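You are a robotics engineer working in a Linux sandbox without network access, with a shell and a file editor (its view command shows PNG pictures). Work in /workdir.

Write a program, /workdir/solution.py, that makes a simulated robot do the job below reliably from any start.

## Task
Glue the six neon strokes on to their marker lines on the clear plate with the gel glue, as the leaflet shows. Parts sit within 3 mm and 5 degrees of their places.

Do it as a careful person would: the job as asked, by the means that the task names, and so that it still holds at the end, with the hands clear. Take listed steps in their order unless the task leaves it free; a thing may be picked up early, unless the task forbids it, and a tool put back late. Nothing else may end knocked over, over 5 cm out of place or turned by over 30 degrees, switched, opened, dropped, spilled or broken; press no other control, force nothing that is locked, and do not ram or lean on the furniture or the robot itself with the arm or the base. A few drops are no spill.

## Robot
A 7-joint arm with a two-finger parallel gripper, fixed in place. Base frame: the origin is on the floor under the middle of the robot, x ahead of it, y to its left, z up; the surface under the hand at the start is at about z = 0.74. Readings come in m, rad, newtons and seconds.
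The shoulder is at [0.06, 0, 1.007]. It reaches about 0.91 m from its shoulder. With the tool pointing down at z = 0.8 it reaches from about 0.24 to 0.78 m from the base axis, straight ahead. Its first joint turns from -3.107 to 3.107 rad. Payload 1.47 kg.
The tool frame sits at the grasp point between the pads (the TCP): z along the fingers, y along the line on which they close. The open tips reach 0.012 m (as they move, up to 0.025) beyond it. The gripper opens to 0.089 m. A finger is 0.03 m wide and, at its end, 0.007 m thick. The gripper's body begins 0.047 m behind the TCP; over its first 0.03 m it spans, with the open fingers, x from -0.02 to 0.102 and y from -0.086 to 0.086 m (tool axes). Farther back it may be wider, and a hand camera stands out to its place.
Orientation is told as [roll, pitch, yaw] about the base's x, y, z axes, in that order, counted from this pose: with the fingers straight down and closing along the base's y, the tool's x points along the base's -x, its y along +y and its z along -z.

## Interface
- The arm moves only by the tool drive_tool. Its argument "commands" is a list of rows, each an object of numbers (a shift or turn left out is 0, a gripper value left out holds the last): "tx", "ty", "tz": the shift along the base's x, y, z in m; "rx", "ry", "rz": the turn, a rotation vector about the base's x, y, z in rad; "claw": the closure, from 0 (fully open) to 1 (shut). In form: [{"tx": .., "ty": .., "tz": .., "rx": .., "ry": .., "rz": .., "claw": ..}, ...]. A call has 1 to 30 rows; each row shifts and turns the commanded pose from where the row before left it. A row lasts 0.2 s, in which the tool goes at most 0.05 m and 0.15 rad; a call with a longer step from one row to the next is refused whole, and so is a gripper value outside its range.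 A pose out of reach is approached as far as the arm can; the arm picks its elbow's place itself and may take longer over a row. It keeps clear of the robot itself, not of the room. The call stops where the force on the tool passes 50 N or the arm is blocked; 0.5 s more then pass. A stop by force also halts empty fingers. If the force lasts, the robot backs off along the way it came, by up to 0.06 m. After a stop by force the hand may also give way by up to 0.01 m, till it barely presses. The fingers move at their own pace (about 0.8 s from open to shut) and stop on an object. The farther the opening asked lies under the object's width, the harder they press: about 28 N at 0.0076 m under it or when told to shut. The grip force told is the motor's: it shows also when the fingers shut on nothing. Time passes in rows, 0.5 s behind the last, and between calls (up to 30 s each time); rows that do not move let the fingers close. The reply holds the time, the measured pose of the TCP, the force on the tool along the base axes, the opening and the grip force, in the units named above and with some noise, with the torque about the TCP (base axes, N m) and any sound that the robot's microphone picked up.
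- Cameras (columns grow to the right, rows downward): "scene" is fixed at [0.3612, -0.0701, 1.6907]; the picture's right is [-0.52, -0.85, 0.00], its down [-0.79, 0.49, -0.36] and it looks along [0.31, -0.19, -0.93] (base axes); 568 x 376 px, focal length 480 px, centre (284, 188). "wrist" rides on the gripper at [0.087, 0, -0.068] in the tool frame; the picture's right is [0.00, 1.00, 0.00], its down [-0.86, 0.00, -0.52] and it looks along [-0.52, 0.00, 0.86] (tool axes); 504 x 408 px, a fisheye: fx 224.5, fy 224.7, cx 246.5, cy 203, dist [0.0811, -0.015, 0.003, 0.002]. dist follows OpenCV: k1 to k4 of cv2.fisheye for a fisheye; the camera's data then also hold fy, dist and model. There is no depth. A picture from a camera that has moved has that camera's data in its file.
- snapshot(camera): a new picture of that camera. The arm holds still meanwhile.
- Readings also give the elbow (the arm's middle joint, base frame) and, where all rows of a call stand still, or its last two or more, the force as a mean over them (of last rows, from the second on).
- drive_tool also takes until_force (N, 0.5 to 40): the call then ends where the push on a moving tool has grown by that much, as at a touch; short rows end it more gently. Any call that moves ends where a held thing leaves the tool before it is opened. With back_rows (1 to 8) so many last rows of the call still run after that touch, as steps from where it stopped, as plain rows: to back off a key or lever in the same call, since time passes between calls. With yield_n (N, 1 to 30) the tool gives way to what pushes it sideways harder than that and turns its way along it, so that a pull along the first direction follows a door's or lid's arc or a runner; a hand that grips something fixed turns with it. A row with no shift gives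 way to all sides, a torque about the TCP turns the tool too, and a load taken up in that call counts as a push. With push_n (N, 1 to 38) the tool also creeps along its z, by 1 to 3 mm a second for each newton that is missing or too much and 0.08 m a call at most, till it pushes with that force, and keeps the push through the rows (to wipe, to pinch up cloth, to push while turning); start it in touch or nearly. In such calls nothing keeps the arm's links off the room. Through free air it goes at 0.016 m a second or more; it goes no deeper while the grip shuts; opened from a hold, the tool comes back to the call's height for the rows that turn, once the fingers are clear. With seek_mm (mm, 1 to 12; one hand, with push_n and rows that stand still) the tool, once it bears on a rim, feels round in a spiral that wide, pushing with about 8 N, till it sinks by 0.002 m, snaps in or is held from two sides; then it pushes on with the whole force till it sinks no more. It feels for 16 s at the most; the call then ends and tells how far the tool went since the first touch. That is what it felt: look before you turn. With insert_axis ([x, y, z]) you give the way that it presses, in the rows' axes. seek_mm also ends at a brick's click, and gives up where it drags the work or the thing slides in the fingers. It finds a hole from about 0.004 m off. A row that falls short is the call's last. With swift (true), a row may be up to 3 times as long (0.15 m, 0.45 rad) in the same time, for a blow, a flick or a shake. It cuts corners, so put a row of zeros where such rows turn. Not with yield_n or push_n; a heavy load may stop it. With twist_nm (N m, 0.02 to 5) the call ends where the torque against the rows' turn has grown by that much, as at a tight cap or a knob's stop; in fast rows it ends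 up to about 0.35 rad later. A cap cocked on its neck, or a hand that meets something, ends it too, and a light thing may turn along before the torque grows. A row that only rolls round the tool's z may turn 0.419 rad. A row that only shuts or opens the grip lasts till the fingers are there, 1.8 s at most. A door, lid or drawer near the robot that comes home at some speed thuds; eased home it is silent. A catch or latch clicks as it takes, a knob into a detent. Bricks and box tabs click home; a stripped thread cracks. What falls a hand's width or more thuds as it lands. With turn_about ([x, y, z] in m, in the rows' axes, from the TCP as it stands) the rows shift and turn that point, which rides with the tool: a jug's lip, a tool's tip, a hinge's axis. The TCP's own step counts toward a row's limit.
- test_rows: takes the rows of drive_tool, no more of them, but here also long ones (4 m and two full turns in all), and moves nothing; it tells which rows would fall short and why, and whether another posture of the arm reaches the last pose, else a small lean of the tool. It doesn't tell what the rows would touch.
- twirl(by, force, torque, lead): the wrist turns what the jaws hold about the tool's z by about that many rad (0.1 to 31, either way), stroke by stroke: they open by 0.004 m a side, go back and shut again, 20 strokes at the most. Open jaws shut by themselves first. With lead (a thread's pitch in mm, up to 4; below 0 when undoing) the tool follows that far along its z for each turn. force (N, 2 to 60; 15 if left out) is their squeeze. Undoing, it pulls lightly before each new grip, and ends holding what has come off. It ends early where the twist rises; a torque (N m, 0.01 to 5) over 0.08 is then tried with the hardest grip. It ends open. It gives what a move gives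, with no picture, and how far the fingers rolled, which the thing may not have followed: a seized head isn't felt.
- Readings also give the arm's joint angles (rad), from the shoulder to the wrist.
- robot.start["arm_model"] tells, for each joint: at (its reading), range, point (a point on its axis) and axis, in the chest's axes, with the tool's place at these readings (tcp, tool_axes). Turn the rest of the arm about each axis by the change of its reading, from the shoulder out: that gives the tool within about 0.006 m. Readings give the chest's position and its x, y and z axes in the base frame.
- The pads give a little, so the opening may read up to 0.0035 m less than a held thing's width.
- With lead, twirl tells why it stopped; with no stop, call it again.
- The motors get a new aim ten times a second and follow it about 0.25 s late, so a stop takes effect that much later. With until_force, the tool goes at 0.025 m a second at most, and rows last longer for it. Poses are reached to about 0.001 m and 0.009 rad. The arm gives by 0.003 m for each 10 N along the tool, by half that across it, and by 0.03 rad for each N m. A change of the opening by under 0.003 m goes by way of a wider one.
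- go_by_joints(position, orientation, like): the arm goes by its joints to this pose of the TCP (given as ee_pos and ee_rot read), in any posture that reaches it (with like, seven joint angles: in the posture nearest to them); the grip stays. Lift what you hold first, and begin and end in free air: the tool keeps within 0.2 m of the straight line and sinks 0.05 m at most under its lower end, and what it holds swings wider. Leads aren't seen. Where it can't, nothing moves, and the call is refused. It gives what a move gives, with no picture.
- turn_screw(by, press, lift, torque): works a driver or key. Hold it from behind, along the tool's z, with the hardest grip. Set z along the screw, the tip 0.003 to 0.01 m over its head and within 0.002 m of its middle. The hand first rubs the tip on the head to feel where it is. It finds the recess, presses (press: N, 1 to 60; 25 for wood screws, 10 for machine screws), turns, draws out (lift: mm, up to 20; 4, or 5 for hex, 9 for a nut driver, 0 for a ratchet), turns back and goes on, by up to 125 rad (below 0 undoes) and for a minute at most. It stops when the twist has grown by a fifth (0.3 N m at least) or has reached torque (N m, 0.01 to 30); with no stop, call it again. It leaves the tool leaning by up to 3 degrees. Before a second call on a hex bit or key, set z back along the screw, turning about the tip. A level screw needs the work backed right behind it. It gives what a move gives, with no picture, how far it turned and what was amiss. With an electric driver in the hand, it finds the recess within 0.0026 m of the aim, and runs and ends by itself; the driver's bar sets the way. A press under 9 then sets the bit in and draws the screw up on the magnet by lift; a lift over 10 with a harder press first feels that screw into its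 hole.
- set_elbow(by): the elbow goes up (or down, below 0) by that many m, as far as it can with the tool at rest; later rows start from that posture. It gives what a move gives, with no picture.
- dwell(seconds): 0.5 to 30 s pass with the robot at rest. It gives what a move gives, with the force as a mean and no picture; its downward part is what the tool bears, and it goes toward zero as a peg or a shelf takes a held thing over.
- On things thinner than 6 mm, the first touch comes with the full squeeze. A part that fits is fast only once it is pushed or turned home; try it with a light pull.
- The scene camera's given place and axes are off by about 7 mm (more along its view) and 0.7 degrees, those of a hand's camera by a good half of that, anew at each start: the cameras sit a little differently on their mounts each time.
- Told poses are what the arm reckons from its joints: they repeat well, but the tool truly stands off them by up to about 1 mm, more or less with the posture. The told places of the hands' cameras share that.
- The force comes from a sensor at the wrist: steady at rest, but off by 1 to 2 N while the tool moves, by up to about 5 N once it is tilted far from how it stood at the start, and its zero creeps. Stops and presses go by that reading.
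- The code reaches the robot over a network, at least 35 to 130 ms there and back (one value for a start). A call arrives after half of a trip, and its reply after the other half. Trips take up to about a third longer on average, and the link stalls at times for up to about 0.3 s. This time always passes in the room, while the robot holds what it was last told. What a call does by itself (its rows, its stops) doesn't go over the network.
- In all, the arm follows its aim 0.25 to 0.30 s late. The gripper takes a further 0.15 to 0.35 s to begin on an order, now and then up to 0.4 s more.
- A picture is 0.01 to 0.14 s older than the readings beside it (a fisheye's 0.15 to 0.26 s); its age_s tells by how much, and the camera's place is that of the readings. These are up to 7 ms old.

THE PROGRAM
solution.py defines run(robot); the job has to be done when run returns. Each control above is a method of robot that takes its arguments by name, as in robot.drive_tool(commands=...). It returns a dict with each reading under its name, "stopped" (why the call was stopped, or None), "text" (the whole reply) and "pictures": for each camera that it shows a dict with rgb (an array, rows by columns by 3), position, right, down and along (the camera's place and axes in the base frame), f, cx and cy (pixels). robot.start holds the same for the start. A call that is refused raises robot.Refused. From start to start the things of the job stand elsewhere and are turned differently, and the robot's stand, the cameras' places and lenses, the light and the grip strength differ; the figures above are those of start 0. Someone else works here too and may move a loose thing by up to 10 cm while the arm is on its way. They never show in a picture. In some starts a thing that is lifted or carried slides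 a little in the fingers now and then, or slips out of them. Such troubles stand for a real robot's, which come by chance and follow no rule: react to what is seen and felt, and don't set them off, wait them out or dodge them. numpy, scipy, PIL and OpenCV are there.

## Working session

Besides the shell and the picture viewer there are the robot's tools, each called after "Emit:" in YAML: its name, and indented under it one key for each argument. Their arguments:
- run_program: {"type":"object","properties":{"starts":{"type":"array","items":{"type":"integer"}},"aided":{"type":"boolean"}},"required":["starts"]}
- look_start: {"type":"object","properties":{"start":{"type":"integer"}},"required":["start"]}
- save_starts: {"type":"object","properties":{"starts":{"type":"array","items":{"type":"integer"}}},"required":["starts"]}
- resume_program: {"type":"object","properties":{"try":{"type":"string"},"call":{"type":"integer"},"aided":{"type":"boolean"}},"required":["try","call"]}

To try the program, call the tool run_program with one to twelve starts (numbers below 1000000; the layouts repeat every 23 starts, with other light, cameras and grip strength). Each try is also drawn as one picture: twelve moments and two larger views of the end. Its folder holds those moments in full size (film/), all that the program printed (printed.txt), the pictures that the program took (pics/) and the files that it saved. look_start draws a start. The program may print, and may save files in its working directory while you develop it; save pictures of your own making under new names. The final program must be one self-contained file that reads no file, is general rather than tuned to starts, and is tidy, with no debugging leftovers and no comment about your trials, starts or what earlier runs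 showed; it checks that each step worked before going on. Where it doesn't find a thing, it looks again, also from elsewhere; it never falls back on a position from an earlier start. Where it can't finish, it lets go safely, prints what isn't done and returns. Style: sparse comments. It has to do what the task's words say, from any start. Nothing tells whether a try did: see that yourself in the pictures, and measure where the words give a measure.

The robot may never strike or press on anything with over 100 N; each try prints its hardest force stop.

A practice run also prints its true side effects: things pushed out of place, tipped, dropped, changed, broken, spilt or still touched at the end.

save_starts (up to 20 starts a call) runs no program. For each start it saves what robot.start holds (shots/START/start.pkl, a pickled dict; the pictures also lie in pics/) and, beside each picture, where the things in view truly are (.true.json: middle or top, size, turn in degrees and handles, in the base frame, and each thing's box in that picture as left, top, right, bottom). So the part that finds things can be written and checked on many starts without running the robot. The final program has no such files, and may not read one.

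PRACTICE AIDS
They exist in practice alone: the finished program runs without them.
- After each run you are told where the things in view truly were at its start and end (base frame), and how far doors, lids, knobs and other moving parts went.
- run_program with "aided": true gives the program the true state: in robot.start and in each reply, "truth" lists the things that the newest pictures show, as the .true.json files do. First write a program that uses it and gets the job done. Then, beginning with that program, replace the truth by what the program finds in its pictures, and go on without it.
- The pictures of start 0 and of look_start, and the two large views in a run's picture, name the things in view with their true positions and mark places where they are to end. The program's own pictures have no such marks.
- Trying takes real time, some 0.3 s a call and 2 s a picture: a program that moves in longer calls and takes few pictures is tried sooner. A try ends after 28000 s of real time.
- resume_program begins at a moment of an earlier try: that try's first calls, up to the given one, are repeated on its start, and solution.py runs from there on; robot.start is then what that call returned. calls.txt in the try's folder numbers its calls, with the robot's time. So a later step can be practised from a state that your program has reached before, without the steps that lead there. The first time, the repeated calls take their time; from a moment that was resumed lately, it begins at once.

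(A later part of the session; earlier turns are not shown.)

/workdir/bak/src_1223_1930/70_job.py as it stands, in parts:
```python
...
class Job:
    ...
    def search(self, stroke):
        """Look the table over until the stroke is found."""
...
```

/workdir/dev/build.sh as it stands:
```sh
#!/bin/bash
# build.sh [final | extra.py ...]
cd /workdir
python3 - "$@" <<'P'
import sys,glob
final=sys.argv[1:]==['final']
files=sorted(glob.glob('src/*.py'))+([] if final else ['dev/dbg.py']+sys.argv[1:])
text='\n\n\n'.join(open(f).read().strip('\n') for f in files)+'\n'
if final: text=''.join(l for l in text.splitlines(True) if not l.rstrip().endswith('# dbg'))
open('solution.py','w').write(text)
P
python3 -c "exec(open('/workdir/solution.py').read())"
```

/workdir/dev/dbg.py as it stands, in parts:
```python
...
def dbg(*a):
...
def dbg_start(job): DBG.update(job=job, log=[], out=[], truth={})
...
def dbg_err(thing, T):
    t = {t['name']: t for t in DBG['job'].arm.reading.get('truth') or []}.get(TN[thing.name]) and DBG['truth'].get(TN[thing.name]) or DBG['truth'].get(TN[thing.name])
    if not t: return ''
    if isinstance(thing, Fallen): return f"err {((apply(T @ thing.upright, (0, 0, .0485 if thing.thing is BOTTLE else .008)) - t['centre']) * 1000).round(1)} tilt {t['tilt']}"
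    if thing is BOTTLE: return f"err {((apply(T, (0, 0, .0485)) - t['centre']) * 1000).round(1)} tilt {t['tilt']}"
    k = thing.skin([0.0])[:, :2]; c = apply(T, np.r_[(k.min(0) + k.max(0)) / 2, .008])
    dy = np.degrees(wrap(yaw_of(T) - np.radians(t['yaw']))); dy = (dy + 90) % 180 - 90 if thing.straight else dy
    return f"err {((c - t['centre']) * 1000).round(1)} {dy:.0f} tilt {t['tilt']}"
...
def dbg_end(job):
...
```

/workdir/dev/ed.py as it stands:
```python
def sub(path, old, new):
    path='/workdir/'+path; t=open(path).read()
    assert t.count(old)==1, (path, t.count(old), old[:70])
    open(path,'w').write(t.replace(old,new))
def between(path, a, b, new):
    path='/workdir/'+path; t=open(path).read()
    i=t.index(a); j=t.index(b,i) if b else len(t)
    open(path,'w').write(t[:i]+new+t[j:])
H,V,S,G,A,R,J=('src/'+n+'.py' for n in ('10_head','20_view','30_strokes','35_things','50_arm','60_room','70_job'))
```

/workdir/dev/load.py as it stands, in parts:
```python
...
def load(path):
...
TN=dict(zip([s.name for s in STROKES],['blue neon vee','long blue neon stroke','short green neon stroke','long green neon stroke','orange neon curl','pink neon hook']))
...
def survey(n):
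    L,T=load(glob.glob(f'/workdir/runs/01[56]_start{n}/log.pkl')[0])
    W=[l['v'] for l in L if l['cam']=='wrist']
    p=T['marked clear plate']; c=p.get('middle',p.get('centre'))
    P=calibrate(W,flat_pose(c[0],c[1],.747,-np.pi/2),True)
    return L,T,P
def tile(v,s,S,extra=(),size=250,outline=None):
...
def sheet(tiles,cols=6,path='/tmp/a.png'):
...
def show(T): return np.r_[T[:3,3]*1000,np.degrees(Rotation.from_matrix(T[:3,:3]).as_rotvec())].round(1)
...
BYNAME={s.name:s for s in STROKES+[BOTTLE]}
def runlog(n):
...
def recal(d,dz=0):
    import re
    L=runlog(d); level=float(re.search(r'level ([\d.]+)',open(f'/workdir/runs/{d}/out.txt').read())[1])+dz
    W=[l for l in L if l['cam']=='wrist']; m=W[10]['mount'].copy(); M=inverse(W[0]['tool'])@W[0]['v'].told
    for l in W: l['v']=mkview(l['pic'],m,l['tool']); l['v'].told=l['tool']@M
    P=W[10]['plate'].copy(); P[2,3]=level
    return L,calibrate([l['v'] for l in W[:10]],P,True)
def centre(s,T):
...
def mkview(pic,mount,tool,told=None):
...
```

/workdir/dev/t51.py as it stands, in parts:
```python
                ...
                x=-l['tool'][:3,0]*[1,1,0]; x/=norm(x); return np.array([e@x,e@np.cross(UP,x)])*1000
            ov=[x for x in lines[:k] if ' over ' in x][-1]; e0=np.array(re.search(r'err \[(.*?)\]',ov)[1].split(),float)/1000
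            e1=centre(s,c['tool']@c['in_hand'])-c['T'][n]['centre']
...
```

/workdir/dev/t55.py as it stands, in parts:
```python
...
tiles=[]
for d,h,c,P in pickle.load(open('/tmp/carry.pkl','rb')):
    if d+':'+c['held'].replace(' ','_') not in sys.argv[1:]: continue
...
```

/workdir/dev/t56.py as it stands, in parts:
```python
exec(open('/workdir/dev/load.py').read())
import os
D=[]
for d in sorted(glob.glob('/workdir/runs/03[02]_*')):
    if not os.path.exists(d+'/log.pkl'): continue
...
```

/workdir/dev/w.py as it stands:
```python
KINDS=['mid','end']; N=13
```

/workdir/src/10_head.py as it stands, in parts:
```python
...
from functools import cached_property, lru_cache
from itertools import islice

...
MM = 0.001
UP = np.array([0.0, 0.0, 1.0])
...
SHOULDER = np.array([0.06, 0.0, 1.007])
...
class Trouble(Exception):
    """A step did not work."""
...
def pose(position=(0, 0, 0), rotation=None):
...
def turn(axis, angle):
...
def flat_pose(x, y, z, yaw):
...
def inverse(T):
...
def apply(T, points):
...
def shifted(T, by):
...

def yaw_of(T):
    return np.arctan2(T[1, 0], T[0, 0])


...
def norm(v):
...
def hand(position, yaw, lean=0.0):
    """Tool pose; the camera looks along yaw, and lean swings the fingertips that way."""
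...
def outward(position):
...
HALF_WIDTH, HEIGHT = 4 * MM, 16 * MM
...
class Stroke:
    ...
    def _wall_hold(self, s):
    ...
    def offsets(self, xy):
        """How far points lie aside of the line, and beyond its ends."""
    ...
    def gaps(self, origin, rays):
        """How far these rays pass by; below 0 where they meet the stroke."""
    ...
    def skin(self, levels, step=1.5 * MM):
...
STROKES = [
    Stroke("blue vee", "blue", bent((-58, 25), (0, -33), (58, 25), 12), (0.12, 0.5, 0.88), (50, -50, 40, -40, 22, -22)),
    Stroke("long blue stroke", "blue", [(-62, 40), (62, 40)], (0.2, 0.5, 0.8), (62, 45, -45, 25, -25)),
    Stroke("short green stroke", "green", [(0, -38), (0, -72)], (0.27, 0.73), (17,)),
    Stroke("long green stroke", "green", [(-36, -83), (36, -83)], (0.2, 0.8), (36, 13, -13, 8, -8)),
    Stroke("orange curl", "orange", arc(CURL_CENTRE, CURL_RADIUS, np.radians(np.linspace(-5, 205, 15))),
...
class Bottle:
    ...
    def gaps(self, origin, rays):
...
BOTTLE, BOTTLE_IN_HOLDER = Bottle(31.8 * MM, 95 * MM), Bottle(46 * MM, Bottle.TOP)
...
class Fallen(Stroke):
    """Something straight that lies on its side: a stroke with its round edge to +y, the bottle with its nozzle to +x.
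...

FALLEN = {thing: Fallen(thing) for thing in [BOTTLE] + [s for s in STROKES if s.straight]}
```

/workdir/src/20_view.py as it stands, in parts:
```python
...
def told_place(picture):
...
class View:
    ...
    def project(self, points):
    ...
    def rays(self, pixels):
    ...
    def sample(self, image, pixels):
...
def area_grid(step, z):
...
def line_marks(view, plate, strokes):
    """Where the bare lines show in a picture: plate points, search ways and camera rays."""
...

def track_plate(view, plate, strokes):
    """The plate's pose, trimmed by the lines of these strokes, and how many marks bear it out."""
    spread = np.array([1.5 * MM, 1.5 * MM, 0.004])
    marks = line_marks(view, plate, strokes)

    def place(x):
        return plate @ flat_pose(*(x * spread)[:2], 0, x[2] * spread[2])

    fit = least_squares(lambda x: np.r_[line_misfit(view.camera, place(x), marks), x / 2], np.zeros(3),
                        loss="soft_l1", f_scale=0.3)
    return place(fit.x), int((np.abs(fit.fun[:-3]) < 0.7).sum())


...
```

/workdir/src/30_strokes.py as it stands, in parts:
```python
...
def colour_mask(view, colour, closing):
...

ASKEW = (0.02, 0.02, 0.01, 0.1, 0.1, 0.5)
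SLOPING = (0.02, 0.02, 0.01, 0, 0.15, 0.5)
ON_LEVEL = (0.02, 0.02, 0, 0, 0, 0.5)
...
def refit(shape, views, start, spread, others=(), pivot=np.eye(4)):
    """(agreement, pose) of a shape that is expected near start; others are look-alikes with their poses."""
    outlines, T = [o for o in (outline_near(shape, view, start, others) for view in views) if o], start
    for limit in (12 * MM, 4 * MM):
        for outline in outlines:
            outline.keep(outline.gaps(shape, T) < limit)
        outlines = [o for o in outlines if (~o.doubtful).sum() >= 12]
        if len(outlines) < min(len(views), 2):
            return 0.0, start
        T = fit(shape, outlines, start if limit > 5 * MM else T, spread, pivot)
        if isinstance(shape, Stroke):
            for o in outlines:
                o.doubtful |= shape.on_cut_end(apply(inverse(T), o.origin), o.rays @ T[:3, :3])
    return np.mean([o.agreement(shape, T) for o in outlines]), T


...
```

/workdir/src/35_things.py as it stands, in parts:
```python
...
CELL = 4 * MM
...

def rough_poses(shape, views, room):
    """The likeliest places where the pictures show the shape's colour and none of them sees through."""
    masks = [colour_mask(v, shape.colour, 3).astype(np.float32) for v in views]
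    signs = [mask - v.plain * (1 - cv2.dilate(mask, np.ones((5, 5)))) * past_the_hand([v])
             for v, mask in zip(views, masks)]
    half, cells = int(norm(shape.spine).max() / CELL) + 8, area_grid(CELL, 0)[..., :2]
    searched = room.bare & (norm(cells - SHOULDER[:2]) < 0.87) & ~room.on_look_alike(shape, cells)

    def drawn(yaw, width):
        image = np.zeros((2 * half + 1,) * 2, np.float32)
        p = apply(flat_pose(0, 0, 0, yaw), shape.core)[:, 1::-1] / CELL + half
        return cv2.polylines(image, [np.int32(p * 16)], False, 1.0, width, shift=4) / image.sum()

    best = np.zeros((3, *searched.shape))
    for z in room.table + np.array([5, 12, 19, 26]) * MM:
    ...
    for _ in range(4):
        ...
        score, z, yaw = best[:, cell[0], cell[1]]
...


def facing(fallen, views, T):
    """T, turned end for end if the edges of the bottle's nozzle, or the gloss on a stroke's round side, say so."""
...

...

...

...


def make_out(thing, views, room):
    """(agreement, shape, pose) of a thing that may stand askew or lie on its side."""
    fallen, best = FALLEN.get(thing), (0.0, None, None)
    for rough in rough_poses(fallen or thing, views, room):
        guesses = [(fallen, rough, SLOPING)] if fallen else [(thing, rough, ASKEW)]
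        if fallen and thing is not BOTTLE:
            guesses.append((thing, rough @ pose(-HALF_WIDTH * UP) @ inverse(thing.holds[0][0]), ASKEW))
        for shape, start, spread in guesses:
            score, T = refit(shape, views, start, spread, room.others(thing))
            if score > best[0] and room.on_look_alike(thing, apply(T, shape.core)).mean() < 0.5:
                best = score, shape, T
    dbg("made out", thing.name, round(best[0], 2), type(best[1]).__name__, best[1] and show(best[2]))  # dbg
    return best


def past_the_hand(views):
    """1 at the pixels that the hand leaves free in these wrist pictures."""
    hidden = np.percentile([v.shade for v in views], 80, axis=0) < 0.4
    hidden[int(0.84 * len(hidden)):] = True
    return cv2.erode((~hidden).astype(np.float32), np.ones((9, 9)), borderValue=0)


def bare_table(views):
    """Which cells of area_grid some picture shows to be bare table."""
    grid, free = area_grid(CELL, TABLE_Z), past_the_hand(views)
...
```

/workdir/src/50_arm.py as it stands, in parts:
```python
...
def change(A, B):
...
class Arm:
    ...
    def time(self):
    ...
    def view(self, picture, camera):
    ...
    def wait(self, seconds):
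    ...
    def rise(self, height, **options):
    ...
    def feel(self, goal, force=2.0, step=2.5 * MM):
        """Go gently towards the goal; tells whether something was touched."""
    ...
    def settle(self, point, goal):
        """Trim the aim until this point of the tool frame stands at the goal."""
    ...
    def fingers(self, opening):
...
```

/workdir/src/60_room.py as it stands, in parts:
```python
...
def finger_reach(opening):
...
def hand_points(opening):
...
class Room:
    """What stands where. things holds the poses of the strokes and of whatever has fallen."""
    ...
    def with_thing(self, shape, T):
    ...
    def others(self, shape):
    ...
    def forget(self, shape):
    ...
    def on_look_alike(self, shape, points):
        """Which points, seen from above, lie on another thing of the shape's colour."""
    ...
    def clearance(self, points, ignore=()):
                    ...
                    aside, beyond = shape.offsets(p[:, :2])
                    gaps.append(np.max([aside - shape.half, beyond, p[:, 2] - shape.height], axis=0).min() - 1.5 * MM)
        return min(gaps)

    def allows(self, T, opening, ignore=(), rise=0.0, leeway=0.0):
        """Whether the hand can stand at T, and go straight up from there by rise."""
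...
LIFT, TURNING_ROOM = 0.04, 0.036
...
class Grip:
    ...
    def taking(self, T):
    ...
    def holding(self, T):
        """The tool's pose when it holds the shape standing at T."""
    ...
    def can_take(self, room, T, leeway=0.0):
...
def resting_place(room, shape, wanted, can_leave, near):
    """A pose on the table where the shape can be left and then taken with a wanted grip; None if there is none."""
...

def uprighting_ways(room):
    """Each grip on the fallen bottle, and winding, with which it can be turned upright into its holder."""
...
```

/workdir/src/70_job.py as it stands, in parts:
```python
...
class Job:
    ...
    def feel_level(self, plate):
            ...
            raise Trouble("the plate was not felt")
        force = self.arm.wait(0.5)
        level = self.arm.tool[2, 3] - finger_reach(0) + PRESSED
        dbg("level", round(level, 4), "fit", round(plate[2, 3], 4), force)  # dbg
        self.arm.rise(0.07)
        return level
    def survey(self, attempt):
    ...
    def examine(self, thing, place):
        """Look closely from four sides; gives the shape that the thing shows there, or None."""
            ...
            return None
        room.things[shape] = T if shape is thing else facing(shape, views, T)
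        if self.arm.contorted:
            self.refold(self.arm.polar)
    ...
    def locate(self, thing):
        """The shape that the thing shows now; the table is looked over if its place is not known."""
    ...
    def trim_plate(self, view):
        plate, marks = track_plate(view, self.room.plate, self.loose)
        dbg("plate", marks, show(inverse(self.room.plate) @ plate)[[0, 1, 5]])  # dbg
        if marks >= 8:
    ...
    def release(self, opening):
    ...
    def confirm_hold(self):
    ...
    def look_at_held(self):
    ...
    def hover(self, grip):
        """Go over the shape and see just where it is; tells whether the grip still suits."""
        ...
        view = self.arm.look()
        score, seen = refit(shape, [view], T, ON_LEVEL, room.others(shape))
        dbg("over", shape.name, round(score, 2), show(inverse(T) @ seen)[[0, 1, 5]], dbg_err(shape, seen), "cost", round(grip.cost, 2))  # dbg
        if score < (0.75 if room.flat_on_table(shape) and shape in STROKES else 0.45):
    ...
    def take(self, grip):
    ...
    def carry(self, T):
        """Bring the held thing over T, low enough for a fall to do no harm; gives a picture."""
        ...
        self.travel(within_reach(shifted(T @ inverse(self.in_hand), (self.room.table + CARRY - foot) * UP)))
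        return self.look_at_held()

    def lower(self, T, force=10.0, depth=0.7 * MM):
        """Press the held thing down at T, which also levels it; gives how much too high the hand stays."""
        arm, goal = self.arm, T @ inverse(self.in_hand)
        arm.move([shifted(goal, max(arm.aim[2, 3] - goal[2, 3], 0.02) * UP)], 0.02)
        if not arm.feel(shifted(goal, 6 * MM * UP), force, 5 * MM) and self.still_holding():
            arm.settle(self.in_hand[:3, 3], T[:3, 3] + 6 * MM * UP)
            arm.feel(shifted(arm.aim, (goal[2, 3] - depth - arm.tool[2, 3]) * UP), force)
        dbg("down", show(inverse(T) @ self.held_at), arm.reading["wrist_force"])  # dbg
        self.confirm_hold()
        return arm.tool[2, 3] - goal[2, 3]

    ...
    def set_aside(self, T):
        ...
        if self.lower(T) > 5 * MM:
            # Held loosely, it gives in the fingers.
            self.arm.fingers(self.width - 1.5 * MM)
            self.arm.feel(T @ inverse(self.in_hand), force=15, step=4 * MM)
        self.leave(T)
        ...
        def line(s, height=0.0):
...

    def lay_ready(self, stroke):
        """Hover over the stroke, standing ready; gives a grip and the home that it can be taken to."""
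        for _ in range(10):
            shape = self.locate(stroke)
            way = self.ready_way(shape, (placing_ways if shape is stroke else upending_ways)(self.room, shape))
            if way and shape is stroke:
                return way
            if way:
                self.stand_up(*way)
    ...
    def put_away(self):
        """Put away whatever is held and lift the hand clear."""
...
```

```bash
cd /workdir; cat > dev/t57.py <<'E'
exec(open('/workdir/dev/load.py').read())
import os,re
R=[]
for d in sorted(glob.glob('/workdir/runs/03[02]_*')+glob.glob('/workdir/runs/024_*')):
    lines=open(d+'/out.txt').read().split('\n')
    for k,l in enumerate(lines):
        if ' off ' in l and ' plate ' in lines[k-1]:
            a=[x for x in lines[:k-1] if ' plate ' in x][-1]; f=lambda x:(int(x.split()[3]),np.array(re.search(r'\[(.*?)\]',x)[1].split(),float))
            (n0,e0),(n1,e1)=f(a),f(lines[k-1]); R.append((norm(e0[:2]),norm(e1[:2])))
            if n1>=8 and norm(e1[:2])>1.3: print(d[14:],l[:12],n0,e0,n1,e1,l[l.index('off'):])
print(len(R),np.percentile(R,[50,90],axis=0))
L=pickle.load(open('/workdir/runs/032_start16/log.pkl','rb'))
for i in (61,62): print((change(L[i]['told'],told_place(L[i]['pic']))*1000).round(1),show(L[i]['tool']))
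E
python3 dev/t57.py
```

```text
024_start22  197.2 p29 o 0 [0. 0. 0.] 31 [ 1.8  1.9 -0.1] off [ 0.9 -4.3 -0.2] TRUE [0.  0.9 1. ] 0.0 tilt 5
024_start22  308.1 p42 o 30 [-2.1 -2.2 -0.1] 22 [-0.7  2.4 -0.4] off [0.7 2.  0.5] TRUE [0.  3.4 0. ] 0.0 tilt 0
024_start22  408.0 p55 o 28 [ 1.  -1.   0.5] 17 [1.3 2.3 0.7] off [ 0.8 -1.7 -0.8] TRUE [ 0.  -1.6  0. ] 180.0 tilt 0
024_start3  228.1 p31 o 1 [ 0.1 -0.2  0. ] 36 [ 0.8  3.1 -0.1] off [ 1.5 -3.5  0.3] TRUE [-1.  0.  1.] 0.0 tilt 4
024_start3  322.3 p41 o 27 [ 1.1 -3.   0.1] 16 [0.7 1.1 0.4] off [-0.5  0.3 -1. ] TRUE [ 1. -2.  0.] 179.0 tilt 1
030_start3  410.6 p47 o 24 [ 0.7 -0.3  0.1] 14 [1.7 2.7 1.2] off TRUE [ 1. -3.  0.] 0.0 tilt 0
030_start3  498.9 p56 o 30 [-0.2  0.2 -0. ] 14 [1.9 0.9 0.2] off TRUE [ 0.6  0.  -1. ] 1.0 tilt 0
032_start16  401.8 p62 o 43 [ 3.  -0.6 -0.2] 44 [-2.9  0.4 -0.1] off TRUE [ 1. -3.  0.] 0.0 tilt 0
119 [[0.5  0.5 ]
 [1.12 1.73]]
[ 1.2 -1.7  0.   2.3  0.1 -1.8] [ 609.7 -103.5  799.8  166.   -69.1    0.3]
[ 1.  -1.8  0.3 -0.1 -0.3 -0.3] [ 609.7 -105.5  774.3  166.1  -69.3    0.2]
```

```bash
cd /workdir; cp -r src bak/src_1223_2130; python3 - <<'E'
exec(open('/workdir/dev/ed.py').read())
sub(V,'''def track_plate(view, plate, strokes):
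    """The plate's pose, trimmed by the lines of these strokes, and how many marks bear it out."""
    spread = np.array([1.5 * MM, 1.5 * MM, 0.004])
    marks = line_marks(view, plate, strokes)
''','''def track_plate(view, plate, strokes, in_the_way):
    """The plate's pose, trimmed by the lines of these strokes, and how many marks bear it out."""
    spread = np.array([1.5 * MM, 1.5 * MM, 0.004])
    marks = line_marks(view, plate, strokes)
    for shape, T in in_the_way:
        camera = inverse(T) @ view.camera
        marks = [m[shape.gaps(camera[:3, 3], marks[2] @ camera[:3, :3].T) > 2 * MM] for m in marks]
''')
sub(J,'''        plate, marks = track_plate(view, self.room.plate, self.loose)
''','''        in_the_way = [*self.room.things.items(), *[(self.held, self.held_at)] * bool(self.held)] if self.held else list(self.room.things.items())
        plate, marks = track_plate(view, self.room.plate, self.loose, in_the_way)
''')
sub(J,'''        in_the_way = [*self.room.things.items(), *[(self.held, self.held_at)] * bool(self.held)] if self.held else list(self.room.things.items())
        plate, marks = track_plate(view, self.room.plate, self.loose, in_the_way)
''','''        room = self.room.with_thing(self.held, self.held_at) if self.held else self.room
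        plate, marks = track_plate(view, room.plate, self.loose, room.things.items())
''')
E
cat > dev/t58.py <<'E'
exec(open('/workdir/dev/load.py').read())
rows={}
for d,h,c,P in pickle.load(open('/tmp/carry.pkl','rb')):
    c['v']=mkview(c['pic'],c['mount'],c['tool'],c.get('told')); c['T']={t['name']:t for t in c['truth']}
    s=BYNAME[c['held']]; p=c['T'].get('marked clear plate'); n=TN[s.name]
    if not p or p['centre'][2]>.746 or n not in c['T'] or c['T'][n]['tilt']>2: continue
    T=c['tool']@c['in_hand']; hid=[(BYNAME[k],Q) for k,Q in c['strokes'].items() if k in TN]+[(s,T)]
    tp=flat_pose(*p['centre'][:2],.747,np.radians(p['yaw'])); es=c['T'][n]['centre']-centre(s,T)
    def err(Q): return norm((es+(Q@s.home)[:3,3]-(tp@s.home)[:3,3])[:2])*1000
    P1,n1=track_plate(c['v'],c['plate'],STROKES[STROKES.index(s):],[]); P2,n2=track_plate(c['v'],c['plate'],STROKES[STROKES.index(s):],hid)
    rows.setdefault(s.name,[]).append((err(c['plate']),err(P1) if n1>=8 else err(c['plate']),err(P2) if n2>=8 else err(c['plate']),err(P2) if n2>=3 else err(c['plate']),n2))
    if rows[s.name][-1][3]>2: print(d,s.name,np.round(rows[s.name][-1],1))
print('untrimmed, old, new8, new3')
for k,r in rows.items():
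    a=np.array(r); print(k,len(r),'rms',np.sqrt((a**2).mean(0)).round(2),'max',a.max(0).round(1),'min marks',a[:,4].min())
E
python3 dev/t58.py
```

```text
024_start14 blue vee [0.6 0.6 0.6 2.7 3. ]
032_start14 orange curl [ 2.3  2.3  2.1  2.1 26. ]
032_start16 blue vee [ 1.4  2.7  2.7  2.7 43. ]
032_start3 long blue stroke [ 2.3  2.1  2.1  2.1 46. ]
untrimmed, old, new8, new3
blue vee 28 rms [ 0.9   0.87  0.87  1.   78.78] max [  1.5   2.7   2.7   2.7 101. ] min marks 3.0
long blue stroke 24 rms [ 1.05  0.97  0.97  0.97 57.13] max [ 2.3  2.1  2.1  2.1 70. ] min marks 27.0
short green stroke 22 rms [ 0.87  0.87  0.87  0.87 37.7 ] max [ 1.9  2.   2.   2.  52. ] min marks 14.0
long green stroke 19 rms [ 1.24  1.28  1.16  1.16 23.74] max [ 2.3  2.6  1.9  1.9 38. ] min marks 10.0
orange curl 19 rms [ 1.13  1.    0.98  0.98 29.3 ] max [ 2.3  2.3  2.1  2.1 34. ] min marks 17.0
pink hook 14 rms [0.79 0.81 0.82 0.8  8.94] max [ 1.2  1.4  1.4  1.4 13. ] min marks 0.0
```

```bash
cd /workdir; python3 - <<'E'
exec(open('/workdir/dev/ed.py').read())
sub(H,'''FALLEN = {thing: Fallen(thing) for thing in [BOTTLE] + [s for s in STROKES if s.straight]}''',
'''class Tumbled(Stroke):
    """A stroke in any attitude. Its holds are at half its height, across its walls or from its foot to its top.

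    Turned over by twin, it has nearly the same outline."""

    def __init__(self, thing):
        vars(self).update(vars(thing), thing=thing, hull=thing.skin([0.0, HEIGHT], 5 * MM))
        chord, middle = self.line[-1] - self.line[0], pose(HEIGHT / 2 * UP)
        between = flat_pose(*(self.line[0] + chord / 2), HEIGHT / 2, np.arctan2(chord[1], chord[0]))
        self.twin = between @ pose(rotation=turn("y", np.pi)) @ inverse(between)
        self.holds = [(place @ middle, width) for place, width in thing.holds[:4]] + [
            (self._wall_hold(share * self.length)[0] @ middle @ pose(rotation=turn("x", np.pi / 2)), HEIGHT)
            for share in (0.5, 0.2, 0.8)]

    def gaps(self, origin, rays):
        def distance(runs):
            p = origin + rays[:, None] * runs[..., None]
            aside, beyond = self.offsets(p[..., :2])
            wall = np.hypot(aside, np.maximum(p[..., 2] - HEIGHT + HALF_WIDTH, 0)) - HALF_WIDTH
            return np.max([wall, beyond, -p[..., 2]], axis=0)

        reach = norm(self.hull).max() + 4 * MM
        runs = np.arange(-reach, reach, 4 * MM) - (rays @ origin)[:, None]
        nearest = np.take_along_axis(runs, distance(runs).argmin(1)[:, None], 1)
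        return distance(nearest + np.linspace(-3.6, 3.6, 13) * MM).min(1)


FALLEN = {thing: Fallen(thing) for thing in [BOTTLE] + [s for s in STROKES if s.straight]}
TUMBLED = {stroke: Tumbled(stroke) for stroke in STROKES}''')
sub(H,'''def yaw_of(T):''','''def tilt_of(T):
    return np.arccos(np.clip(T[2, 2], -1, 1))


def yaw_of(T):''')
sub(S,'''ASKEW = (0.02,''','''ANYHOW = (0.02, 0.02, 0.02, 0.5, 0.5, 0.5)
ASKEW = (0.02,''')
sub(S,'''        if isinstance(shape, Stroke):
            for o''','''        if isinstance(shape, Stroke) and not isinstance(shape, Tumbled):
            for o''')
between(G,'def rough_poses(','    half, cells =','''def colour_signs(views, colour):
    """Pictures that are 1 where this colour shows, and -1 where the bare table does."""
    masks = [colour_mask(v, colour, 3).astype(np.float32) for v in views]
    return [mask - v.plain * (1 - cv2.dilate(mask, np.ones((5, 5)))) * past_the_hand([v])
            for v, mask in zip(views, masks)]


def rough_poses(shape, views, room):
    """The likeliest places where the pictures show the shape's colour and none of them sees through."""
    signs = colour_signs(views, shape.colour)
''')
sub(G,'''    searched = room.bare & (norm(cells - SHOULDER[:2]) < 0.87) & ~room.on_look_alike(shape, cells)
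''','''    searched = (room.bare & (norm(cells - SHOULDER[:2]) < 0.87) & (norm(cells - room.plate[:2, 3]) < 0.55)
                & ~room.on_look_alike(shape, cells))
''')
sub(G,'''def facing(fallen''','''def rough_attitudes(shape, views, room, near):
    """The likeliest poses of a stroke that has tumbled near this place."""
    signs = [cv2.GaussianBlur(sign, (0, 0), 2) for sign in colour_signs(views, shape.colour)]

    def votes(points):
        return np.mean([v.sample(sign, v.project(points)) for v, sign in zip(views, signs)], axis=0)

    reach = norm(shape.spine).max() + 0.015
    block = np.mgrid[-reach:reach:3 * MM, -reach:reach:3 * MM, 0:reach + 0.015:3 * MM].reshape(3, -1).T
    block = block + (*near[:2], room.table)
    weights = (votes(block) - 0.4).clip(0) * ~room.on_look_alike(shape, block) + 1e-9
    middle = weights @ block / weights.sum()
    poses = [pose(middle, R) @ pose(-shape.core.mean(0)) for R in Rotation.random(2000, random_state=0).as_matrix()]
    scores = votes(np.array([apply(T, shape.hull[:, :] * [1, 1, 0.5] + HEIGHT / 4 * UP) for T in poses])).mean(1)
    return [poses[k] for k in np.argsort(-scores)[:2]]


def facing(fallen''')
between(G,'def make_out(','def past_the_hand','''def make_out(thing, views, room):
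    """(agreement, shape, pose) of a thing that may stand askew, lie on its side or have tumbled."""
    fallen, best = FALLEN.get(thing), (0.0, None, None)
    places = list(rough_poses(fallen or thing, views, room))

    def guesses():
        for rough in places:
            yield (fallen, rough, SLOPING) if fallen else (thing, rough, ASKEW)
            if fallen and thing is not BOTTLE:
                yield thing, rough @ pose(-HALF_WIDTH * UP) @ inverse(thing.holds[0][0]), ASKEW
        for rough in places[:2]:
            if thing is not BOTTLE and best[0] < 0.85:
                yield from ((TUMBLED[thing], T, ANYHOW) for T in rough_attitudes(TUMBLED[thing], views, room, rough[:3, 3]))

    for shape, start, spread in guesses():
        score, T = refit(shape, views, start, spread, room.others(thing))
        score -= 0.05 * isinstance(shape, Tumbled)
        if score > best[0] and room.on_look_alike(thing, apply(T, shape.core)).mean() < 0.5:
            best = score, shape, T
    dbg("made out", thing.name, round(best[0], 2), type(best[1]).__name__, best[1] and show(best[2]), best[1] and round(np.degrees(tilt_of(best[2]))))  # dbg
    return best


''')
sub(R,'''                    gaps.append(np.max([aside - shape.half, beyond, p[:, 2] - shape.height], axis=0).min() - 1.5 * MM)''',
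'''                    above = np.abs(p[:, 2] - shape.height / 2) - shape.height / 2
                    gaps.append(np.max([aside - shape.half, beyond, above], axis=0).min() - 1.5 * MM)''')
E
cat dev/t42.py
```

```text
__name__='x'; exec(open('/workdir/dev/t39.py').read())
import types
for d,s,ls,side,t,table in fallcases():
    V=[l['v'] for l in ls]; t0=time.time()
    room=Room(ls[0]['plate'],None,[],np.ones(area_grid(CELL,0).shape[:2],bool)); room.things={BYNAME[k]:T for k,T in ls[0]['strokes'].items()}
    dbg=lambda *a: print(*a,end=' ')
    shape,T=make_out(s,V,room)
    ok=T[:3,1]@side>0 if side is not None else T[:2,0]@(T[:2,3]-t['centre'][:2])<0
    print(d,s.name[:9],type(shape).__name__,ok,round(time.time()-t0,1))
```

```bash
cd /workdir; cat > dev/t59.py <<'E'
exec(open('/workdir/dev/load.py').read())
import sys,time
tiles=[]
dbg=lambda *a: print(*a,end=' ')
for a in sys.argv[1:]:
    d,name,i,n=a.split(':'); L=runlog(d); ls=L[int(i):int(i)+int(n)]; s=[s for s in STROKES if name in s.name.replace(' ','_')][0]
    V=[l['v'] for l in ls]; t0=time.time()
    room=Room(ls[0]['plate'],None,[],np.ones(area_grid(CELL,0).shape[:2],bool)); room.things={BYNAME[k]:T for k,T in ls[0]['strokes'].items() if k!=s.name}
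    sc,shape,T=make_out(s,V,room); t=next(l['T'][TN[s.name]] for l in ls if TN[s.name] in l['T'])
    print('|',d,t['tilt'],t['centre'],round(time.time()-t0,1))
    if shape and n=='4': tiles+=[tile(v,shape,T,size=300) for v in V]
sheet(tiles,4)
E
python3 dev/t59.py 032_start11:curl:134:4 032_start11:curl:129:5 030_start16:curl:55:4 030_start11:curl:112:4 030_start14:curl:74:4 030_start11:curl:107:5
```

```text
made out orange curl 0.94 Tumbled [703.1 124.4 755.2 -64.6 -72.4  66.6] 90 | 032_start11 90 [0.696, 0.126, 0.757] 3.6
made out orange curl 0.57 Stroke [694.8 121.6 753.5  -5.8  -9.2 103.8] 9 | 032_start11 90 [0.696, 0.126, 0.757] 2.6
made out orange curl 0.85 Tumbled [813.2  26.1 768.1 133.4  78.9  50.3] 140 | 030_start16 141 [0.817, 0.03, 0.762] 3.3
made out orange curl 0.0 NoneType None None | 030_start11 119 [0.755, 0.134, 0.757] 1.3
made out orange curl 0.93 Tumbled [635.1 110.9 763.1 -72.   58.2 -41.7] 90 | 030_start14 90 [0.643, 0.111, 0.765] 3.9
made out orange curl 0.73 Tumbled [ 749.8  130.5  747.6  -66.4   16.7 -161.6] 46 | 030_start11 119 [0.755, 0.134, 0.757] 2.2
```

View /tmp/a.png

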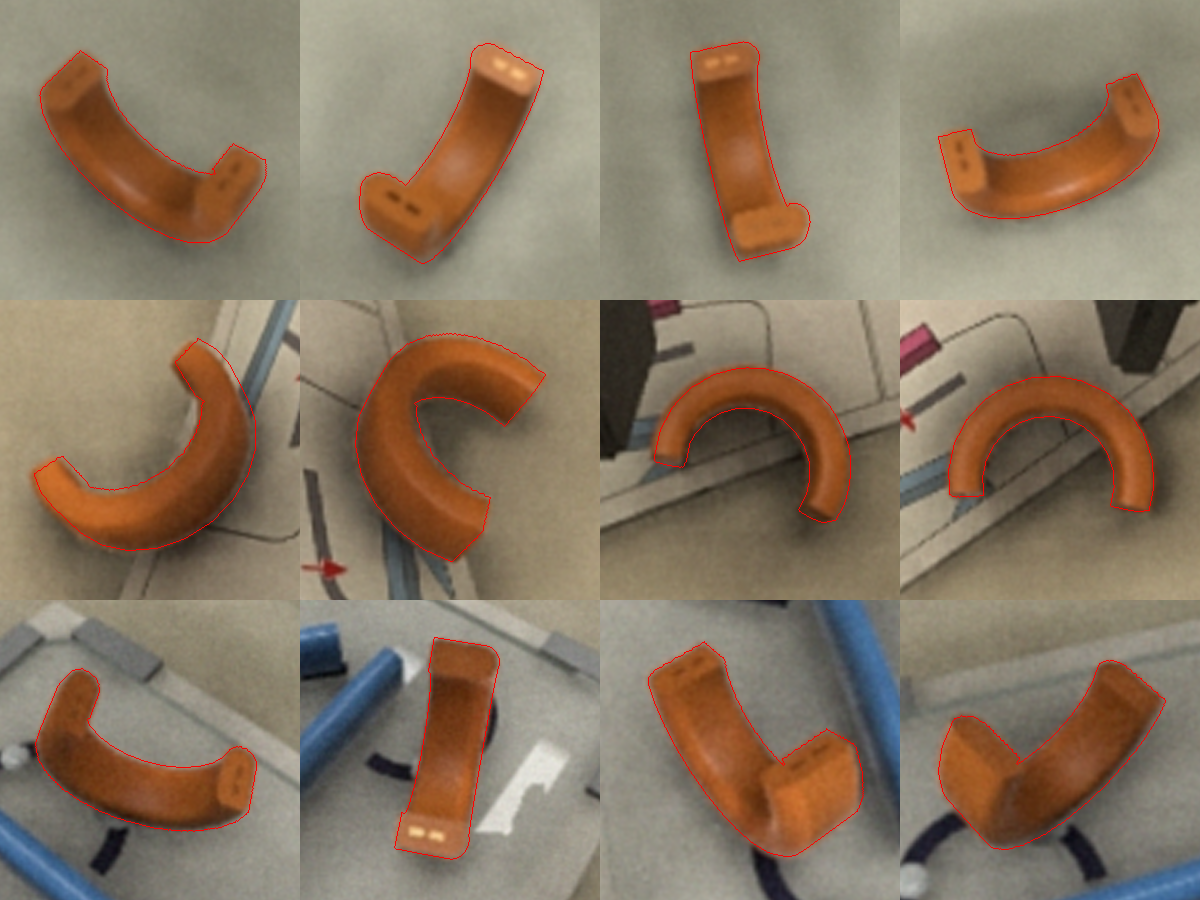

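```bash
cd /workdir; python3 - <<'E'
exec(open('/workdir/dev/ed.py').read())
sub(R,'''def uprighting_ways(room):''','''class Pinch(Grip):
    """A way to hold a tumbled stroke that lies at T, with the tool at this pose."""

    def __init__(self, shape, width, T, tool):
        self.shape, self.width, self.spread, self.slack = shape, width, width + 0.012, width + 0.005
        self.place, self.upright, self.roll, self.cost = inverse(T), tool, 0.0, 0.0


def pinches(room, shape):
    """Each pinch that can take the tumbled stroke as it lies."""
    T = room.things[shape]
    for (place, width), side in product(shape.holds, (1, -1)):
        hold = T @ place
        x, y, z = side * hold[:3, 1]
        frame = pose(hold[:3, 3], turn("xz", (np.arcsin(np.clip(z, -1, 1)), np.arctan2(-x, y))))
        for lean, spot in product((0.6, 0.3, 0, -0.3, -0.6), ((0, 8), (8, 8), (-8, 8), (10, 4), (-10, 4))):
            tool = frame @ hand((0, 0, 0), 0, lean) @ pose((spot[0] * MM, 0, spot[1] * MM - finger_reach(width)))
            grip = Pinch(shape, width, T, tool)
            if abs(z) < 0.6 and grip.can_take(room, T) and room.allows(tool, width, [shape]):
                yield grip


def turning_way(room, shape):
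    """A pinch, and a pose to leave the tumbled stroke in, that bring it as near upright as one move can."""
    T, ways = room.things[shape], []
    for grip in pinches(room, shape):
        pinch_axis = grip.taking(T)[:3, 1]
        axis = np.cross(pinch_axis, UP) if shape.straight else pinch_axis
        for axis in [np.cross(T[:3, 2], UP)] if tilt_of(T) < 2.6 else [axis, -axis]:
            for angle in np.arange(min(tilt_of(T), 1.6), 0.3, -0.1):
                R = pose(rotation=Rotation.from_rotvec(angle * axis / norm(axis)).as_matrix() @ T[:3, :3])
                R = shifted(R, -apply(R, shape.hull)[:, 2].min() * UP)
                fall = max(2.5 * MM - apply(grip.holding(R), hand_points(grip.width))[:, 2].min(), 0)
                if fall < 0.012 and grip.holding(R)[2, 2] < -0.5:
                    cost = 30 * fall + 15 * apply(R, shape.core)[:, 2].mean() - angle
                    ways.append((cost, grip, shifted(R, fall * UP)))
                    break
    for _, grip, R in sorted(ways, key=lambda way: way[0])[:12]:
        def can_leave(S):
            return abs(grip.holding(S @ R)[:3, 2] @ outward(S[:3, 3])) < 0.4 and grip.can_leave(room, S @ R)

        rest = resting_place(room, shape, [], can_leave, T[:3, 3])
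        if rest is not None:
            return grip, rest @ R
    raise Trouble(f"the {shape.name} lies where the hand cannot take it")


def uprighting_ways(room):''')
sub(H,'from itertools import islice','from itertools import islice, product')
sub(J,'''        score, seen = refit(shape, [view], T, ON_LEVEL, room.others(shape))
        dbg("over"''','''        score, seen = refit(shape, [view], T, ON_LEVEL, room.others(shape), pose(rotation=T[:3, :3].T))
        dbg("over"''')
between(J,'''        if not arm.feel(shifted(goal, 6 * MM * UP), force, 5 * MM)''','''        dbg("down"''','''        arm.feel(shifted(goal, 0.01 * UP), force, 5 * MM)
        self.confirm_hold()
        arm.fingers(self.width - 2 * MM)
        if arm.tool[2, 3] - goal[2, 3] < 0.012:
            arm.settle(self.in_hand[:3, 3], T[:3, 3] + 0.01 * UP)
            arm.feel(shifted(arm.aim, (goal[2, 3] - depth - arm.tool[2, 3]) * UP), force)
''')
sub(J,'''        dbg("down", show(inverse(T) @ self.held_at), arm.reading["wrist_force"])  # dbg
        self.confirm_hold()
''','''        dbg("down", show(inverse(T) @ self.held_at), arm.reading["wrist_force"], arm.reading["gripper_force"])  # dbg
''')
sub(J,'''"""Press the held thing down at T, which also levels it; gives how much too high the hand stays."""''',
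'''"""Press the held thing down at T, in a light grip so that it levels; gives how much too high the hand stays."""''')
sub(J,'''            # Held loosely, it gives in the fingers.
            self.arm.fingers(self.width - 1.5 * MM)
''','')
sub(J,'''        return self.look_at_held()

    def lower''','''        self.arm.wait(0.5)
        return self.look_at_held()

    def lower''')
sub(J,'''    def lay_ready(self, stroke):''','''    def turn_over(self, tumbled):
        grip, rest = turning_way(self.room, tumbled)
        dbg("turning", round(grip.width, 3), "tilts", np.degrees([tilt_of(self.room.things[tumbled]), tilt_of(rest), np.pi - tilt_of(grip.taking(self.room.things[tumbled])), np.pi - tilt_of(grip.holding(rest))]).round(), "fall", round(apply(rest, tumbled.hull)[:, 2].min() - self.room.table, 4))  # dbg
        if self.hover(grip):
            self.take(grip)
            self.carry(rest)
            self.lower(rest, force=2.0)
            self.release(grip.spread)
            self.arm.rise(LIFT)
            self.examine(tumbled.thing, rest[:3, 3])

    def lay_ready(self, stroke):''')
sub(J,'''            shape = self.locate(stroke)
            way =''','''            shape = self.locate(stroke)
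            if shape is TUMBLED[stroke]:
                self.turn_over(shape)
                continue
            way =''')
sub(J,'''        room.things[shape] = T if shape is thing else facing(shape, views, T)
''','''        room.things[shape] = facing(shape, views, T) if isinstance(shape, Fallen) else T
''')
sub('dev/dbg.py','''    if thing is BOTTLE: return''','''    if isinstance(thing, Tumbled): return f"err {((apply(T, (thing.hull.min(0) + thing.hull.max(0)) / 2) - t['centre']) * 1000).round(1)} tilt {t['tilt']} / {np.degrees(tilt_of(T)):.0f}"
    if thing is BOTTLE: return''')
E
cat > dev/exp_turn.py <<'E'
import traceback
def truth_of(job, thing):
    for cam in ('wrist', 'scene'):
        t = [t for t in job.arm.robot.snapshot(camera=cam)['truth'] if t['name'] == TN[thing.name]]
        if t: return t[0]
    return dict(tilt=None, centre=None)
def run(robot):
    job = Job(robot); dbg_start(job); job.survey(0); arm, room = job.arm, job.room
    for k in PARTS:
        s = STROKES[k]; tb = TUMBLED[s]
        try:
            job.examine(s, room.things[s][:3, 3]); dbg('SEEN', k, truth_of(job, s)['tilt'])
            for goal in (-1, 1):
                for n in range(3):
                    shape = job.locate(s); T = room.things[shape]; tilt = truth_of(job, s)['tilt']
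                    if isinstance(shape, Fallen): dbg('fallen'); break
                    if (tilt > 170 if goal < 0 else tilt < 10): break
                    options = [T, T @ tb.twin]
                    if abs(tilt - 90) > 20: T = min(options, key=lambda P: abs(np.degrees(tilt_of(P)) - tilt))
                    else: T = max(options, key=lambda P: P[:3, 2] @ LAST[0][:3, 2])
                    dbg('TRUEPOSE', k, tilt, T.round(5).tolist())
                    room.forget(s); room.things[tb] = T if goal > 0 else T @ tb.twin
                    rest = turning_way(room, tb)[1]; LAST[0] = rest if goal > 0 else rest @ tb.twin
                    job.turn_over(tb); dbg('SEEN', k, truth_of(job, s)['tilt'])
        except Trouble as e:
            dbg('TROUBLE', e); job.put_away()
        except Exception as e: dbg('ERROR', traceback.format_exc()[-700:])
    dbg_end(job)
LAST = [None]
E
echo "PARTS=[4,2,5]" > dev/w.py; dev/build.sh dev/exp_turn.py dev/w.py
```

```text
(no output)
```

Emit:
run_program:
  starts: [0,1]
  aided: true

```text
start 0: the program ran to its end; ended at 628 s after 430 calls; force stops 0; side effects: none; picture: runs/033_start0/film.png
truly, at the start (base frame, m): blue neon vee middle [0.751, -0.003, 0.748], turned -22.0 degrees; long blue neon stroke middle [0.555, -0.016, 0.748], turned 54.0 degrees; short green neon stroke middle [0.632, -0.115, 0.748], turned 154.0 degrees; long green neon stroke middle [0.518, -0.435, 0.748], turned 108.0 degrees; orange neon curl middle [0.709, -0.112, 0.748], turned -132.0 degrees; pink neon hook middle [0.55, -0.613, 0.748], turned 150.0 degrees; marked clear plate middle [0.62, -0.28, 0.745], turned -90.0 degrees; gel glue bottle middle [0.735, -0.475, 0.8], turned -90.0 degrees
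truly, at the end (base frame, m): blue neon vee middle [0.751, -0.003, 0.748], turned -22.0 degrees; long blue neon stroke middle [0.555, -0.016, 0.748], turned 54.0 degrees; short green neon stroke middle [0.463, -0.219, 0.744], turned 64.0 degrees; long green neon stroke middle [0.518, -0.435, 0.748], turned 108.0 degrees; orange neon curl middle [0.704, -0.032, 0.748], turned 19.0 degrees; pink neon hook middle [0.415, -0.348, 0.755], turned -68.0 degrees; marked clear plate middle [0.62, -0.28, 0.745], turned -90.0 degrees; gel glue bottle middle [0.735, -0.475, 0.8], turned -90.0 degrees

start 1: the program ran to its end; ended at 671 s after 459 calls; force stops 0; side effects: none; picture: runs/033_start1/film.png
truly, at the start (base frame, m): blue neon vee middle [0.734, 0.098, 0.748], turned 23.0 degrees; long blue neon stroke middle [0.884, -0.039, 0.748], turned -104.0 degrees; short green neon stroke middle [0.557, -0.001, 0.748], turned 132.0 degrees; long green neon stroke middle [0.54, -0.266, 0.748], turned 64.0 degrees; orange neon curl middle [0.706, 0.216, 0.748], turned -75.0 degrees; pink neon hook middle [0.707, -0.296, 0.748], turned -122.0 degrees; marked clear plate middle [0.72, -0.13, 0.745], turned -90.0 degrees; gel glue bottle middle [0.835, -0.325, 0.8], turned -90.0 degrees
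truly, at the end (base frame, m): blue neon vee middle [0.734, 0.098, 0.748], turned 23.0 degrees; long blue neon stroke middle [0.884, -0.039, 0.748], turned -104.0 degrees; short green neon stroke middle [0.564, 0.001, 0.744], turned -82.0 degrees; long green neon stroke middle [0.54, -0.266, 0.748], turned 64.0 degrees; orange neon curl middle [0.652, 0.178, 0.748], turned -166.0 degrees; pink neon hook middle [0.569, -0.36, 0.755], turned 156.0 degrees; gel glue bottle middle [0.835, -0.325, 0.8], turned -90.0 degrees; marked clear plate middle [0.72, -0.13, 0.745], turned -90.0 degrees
```

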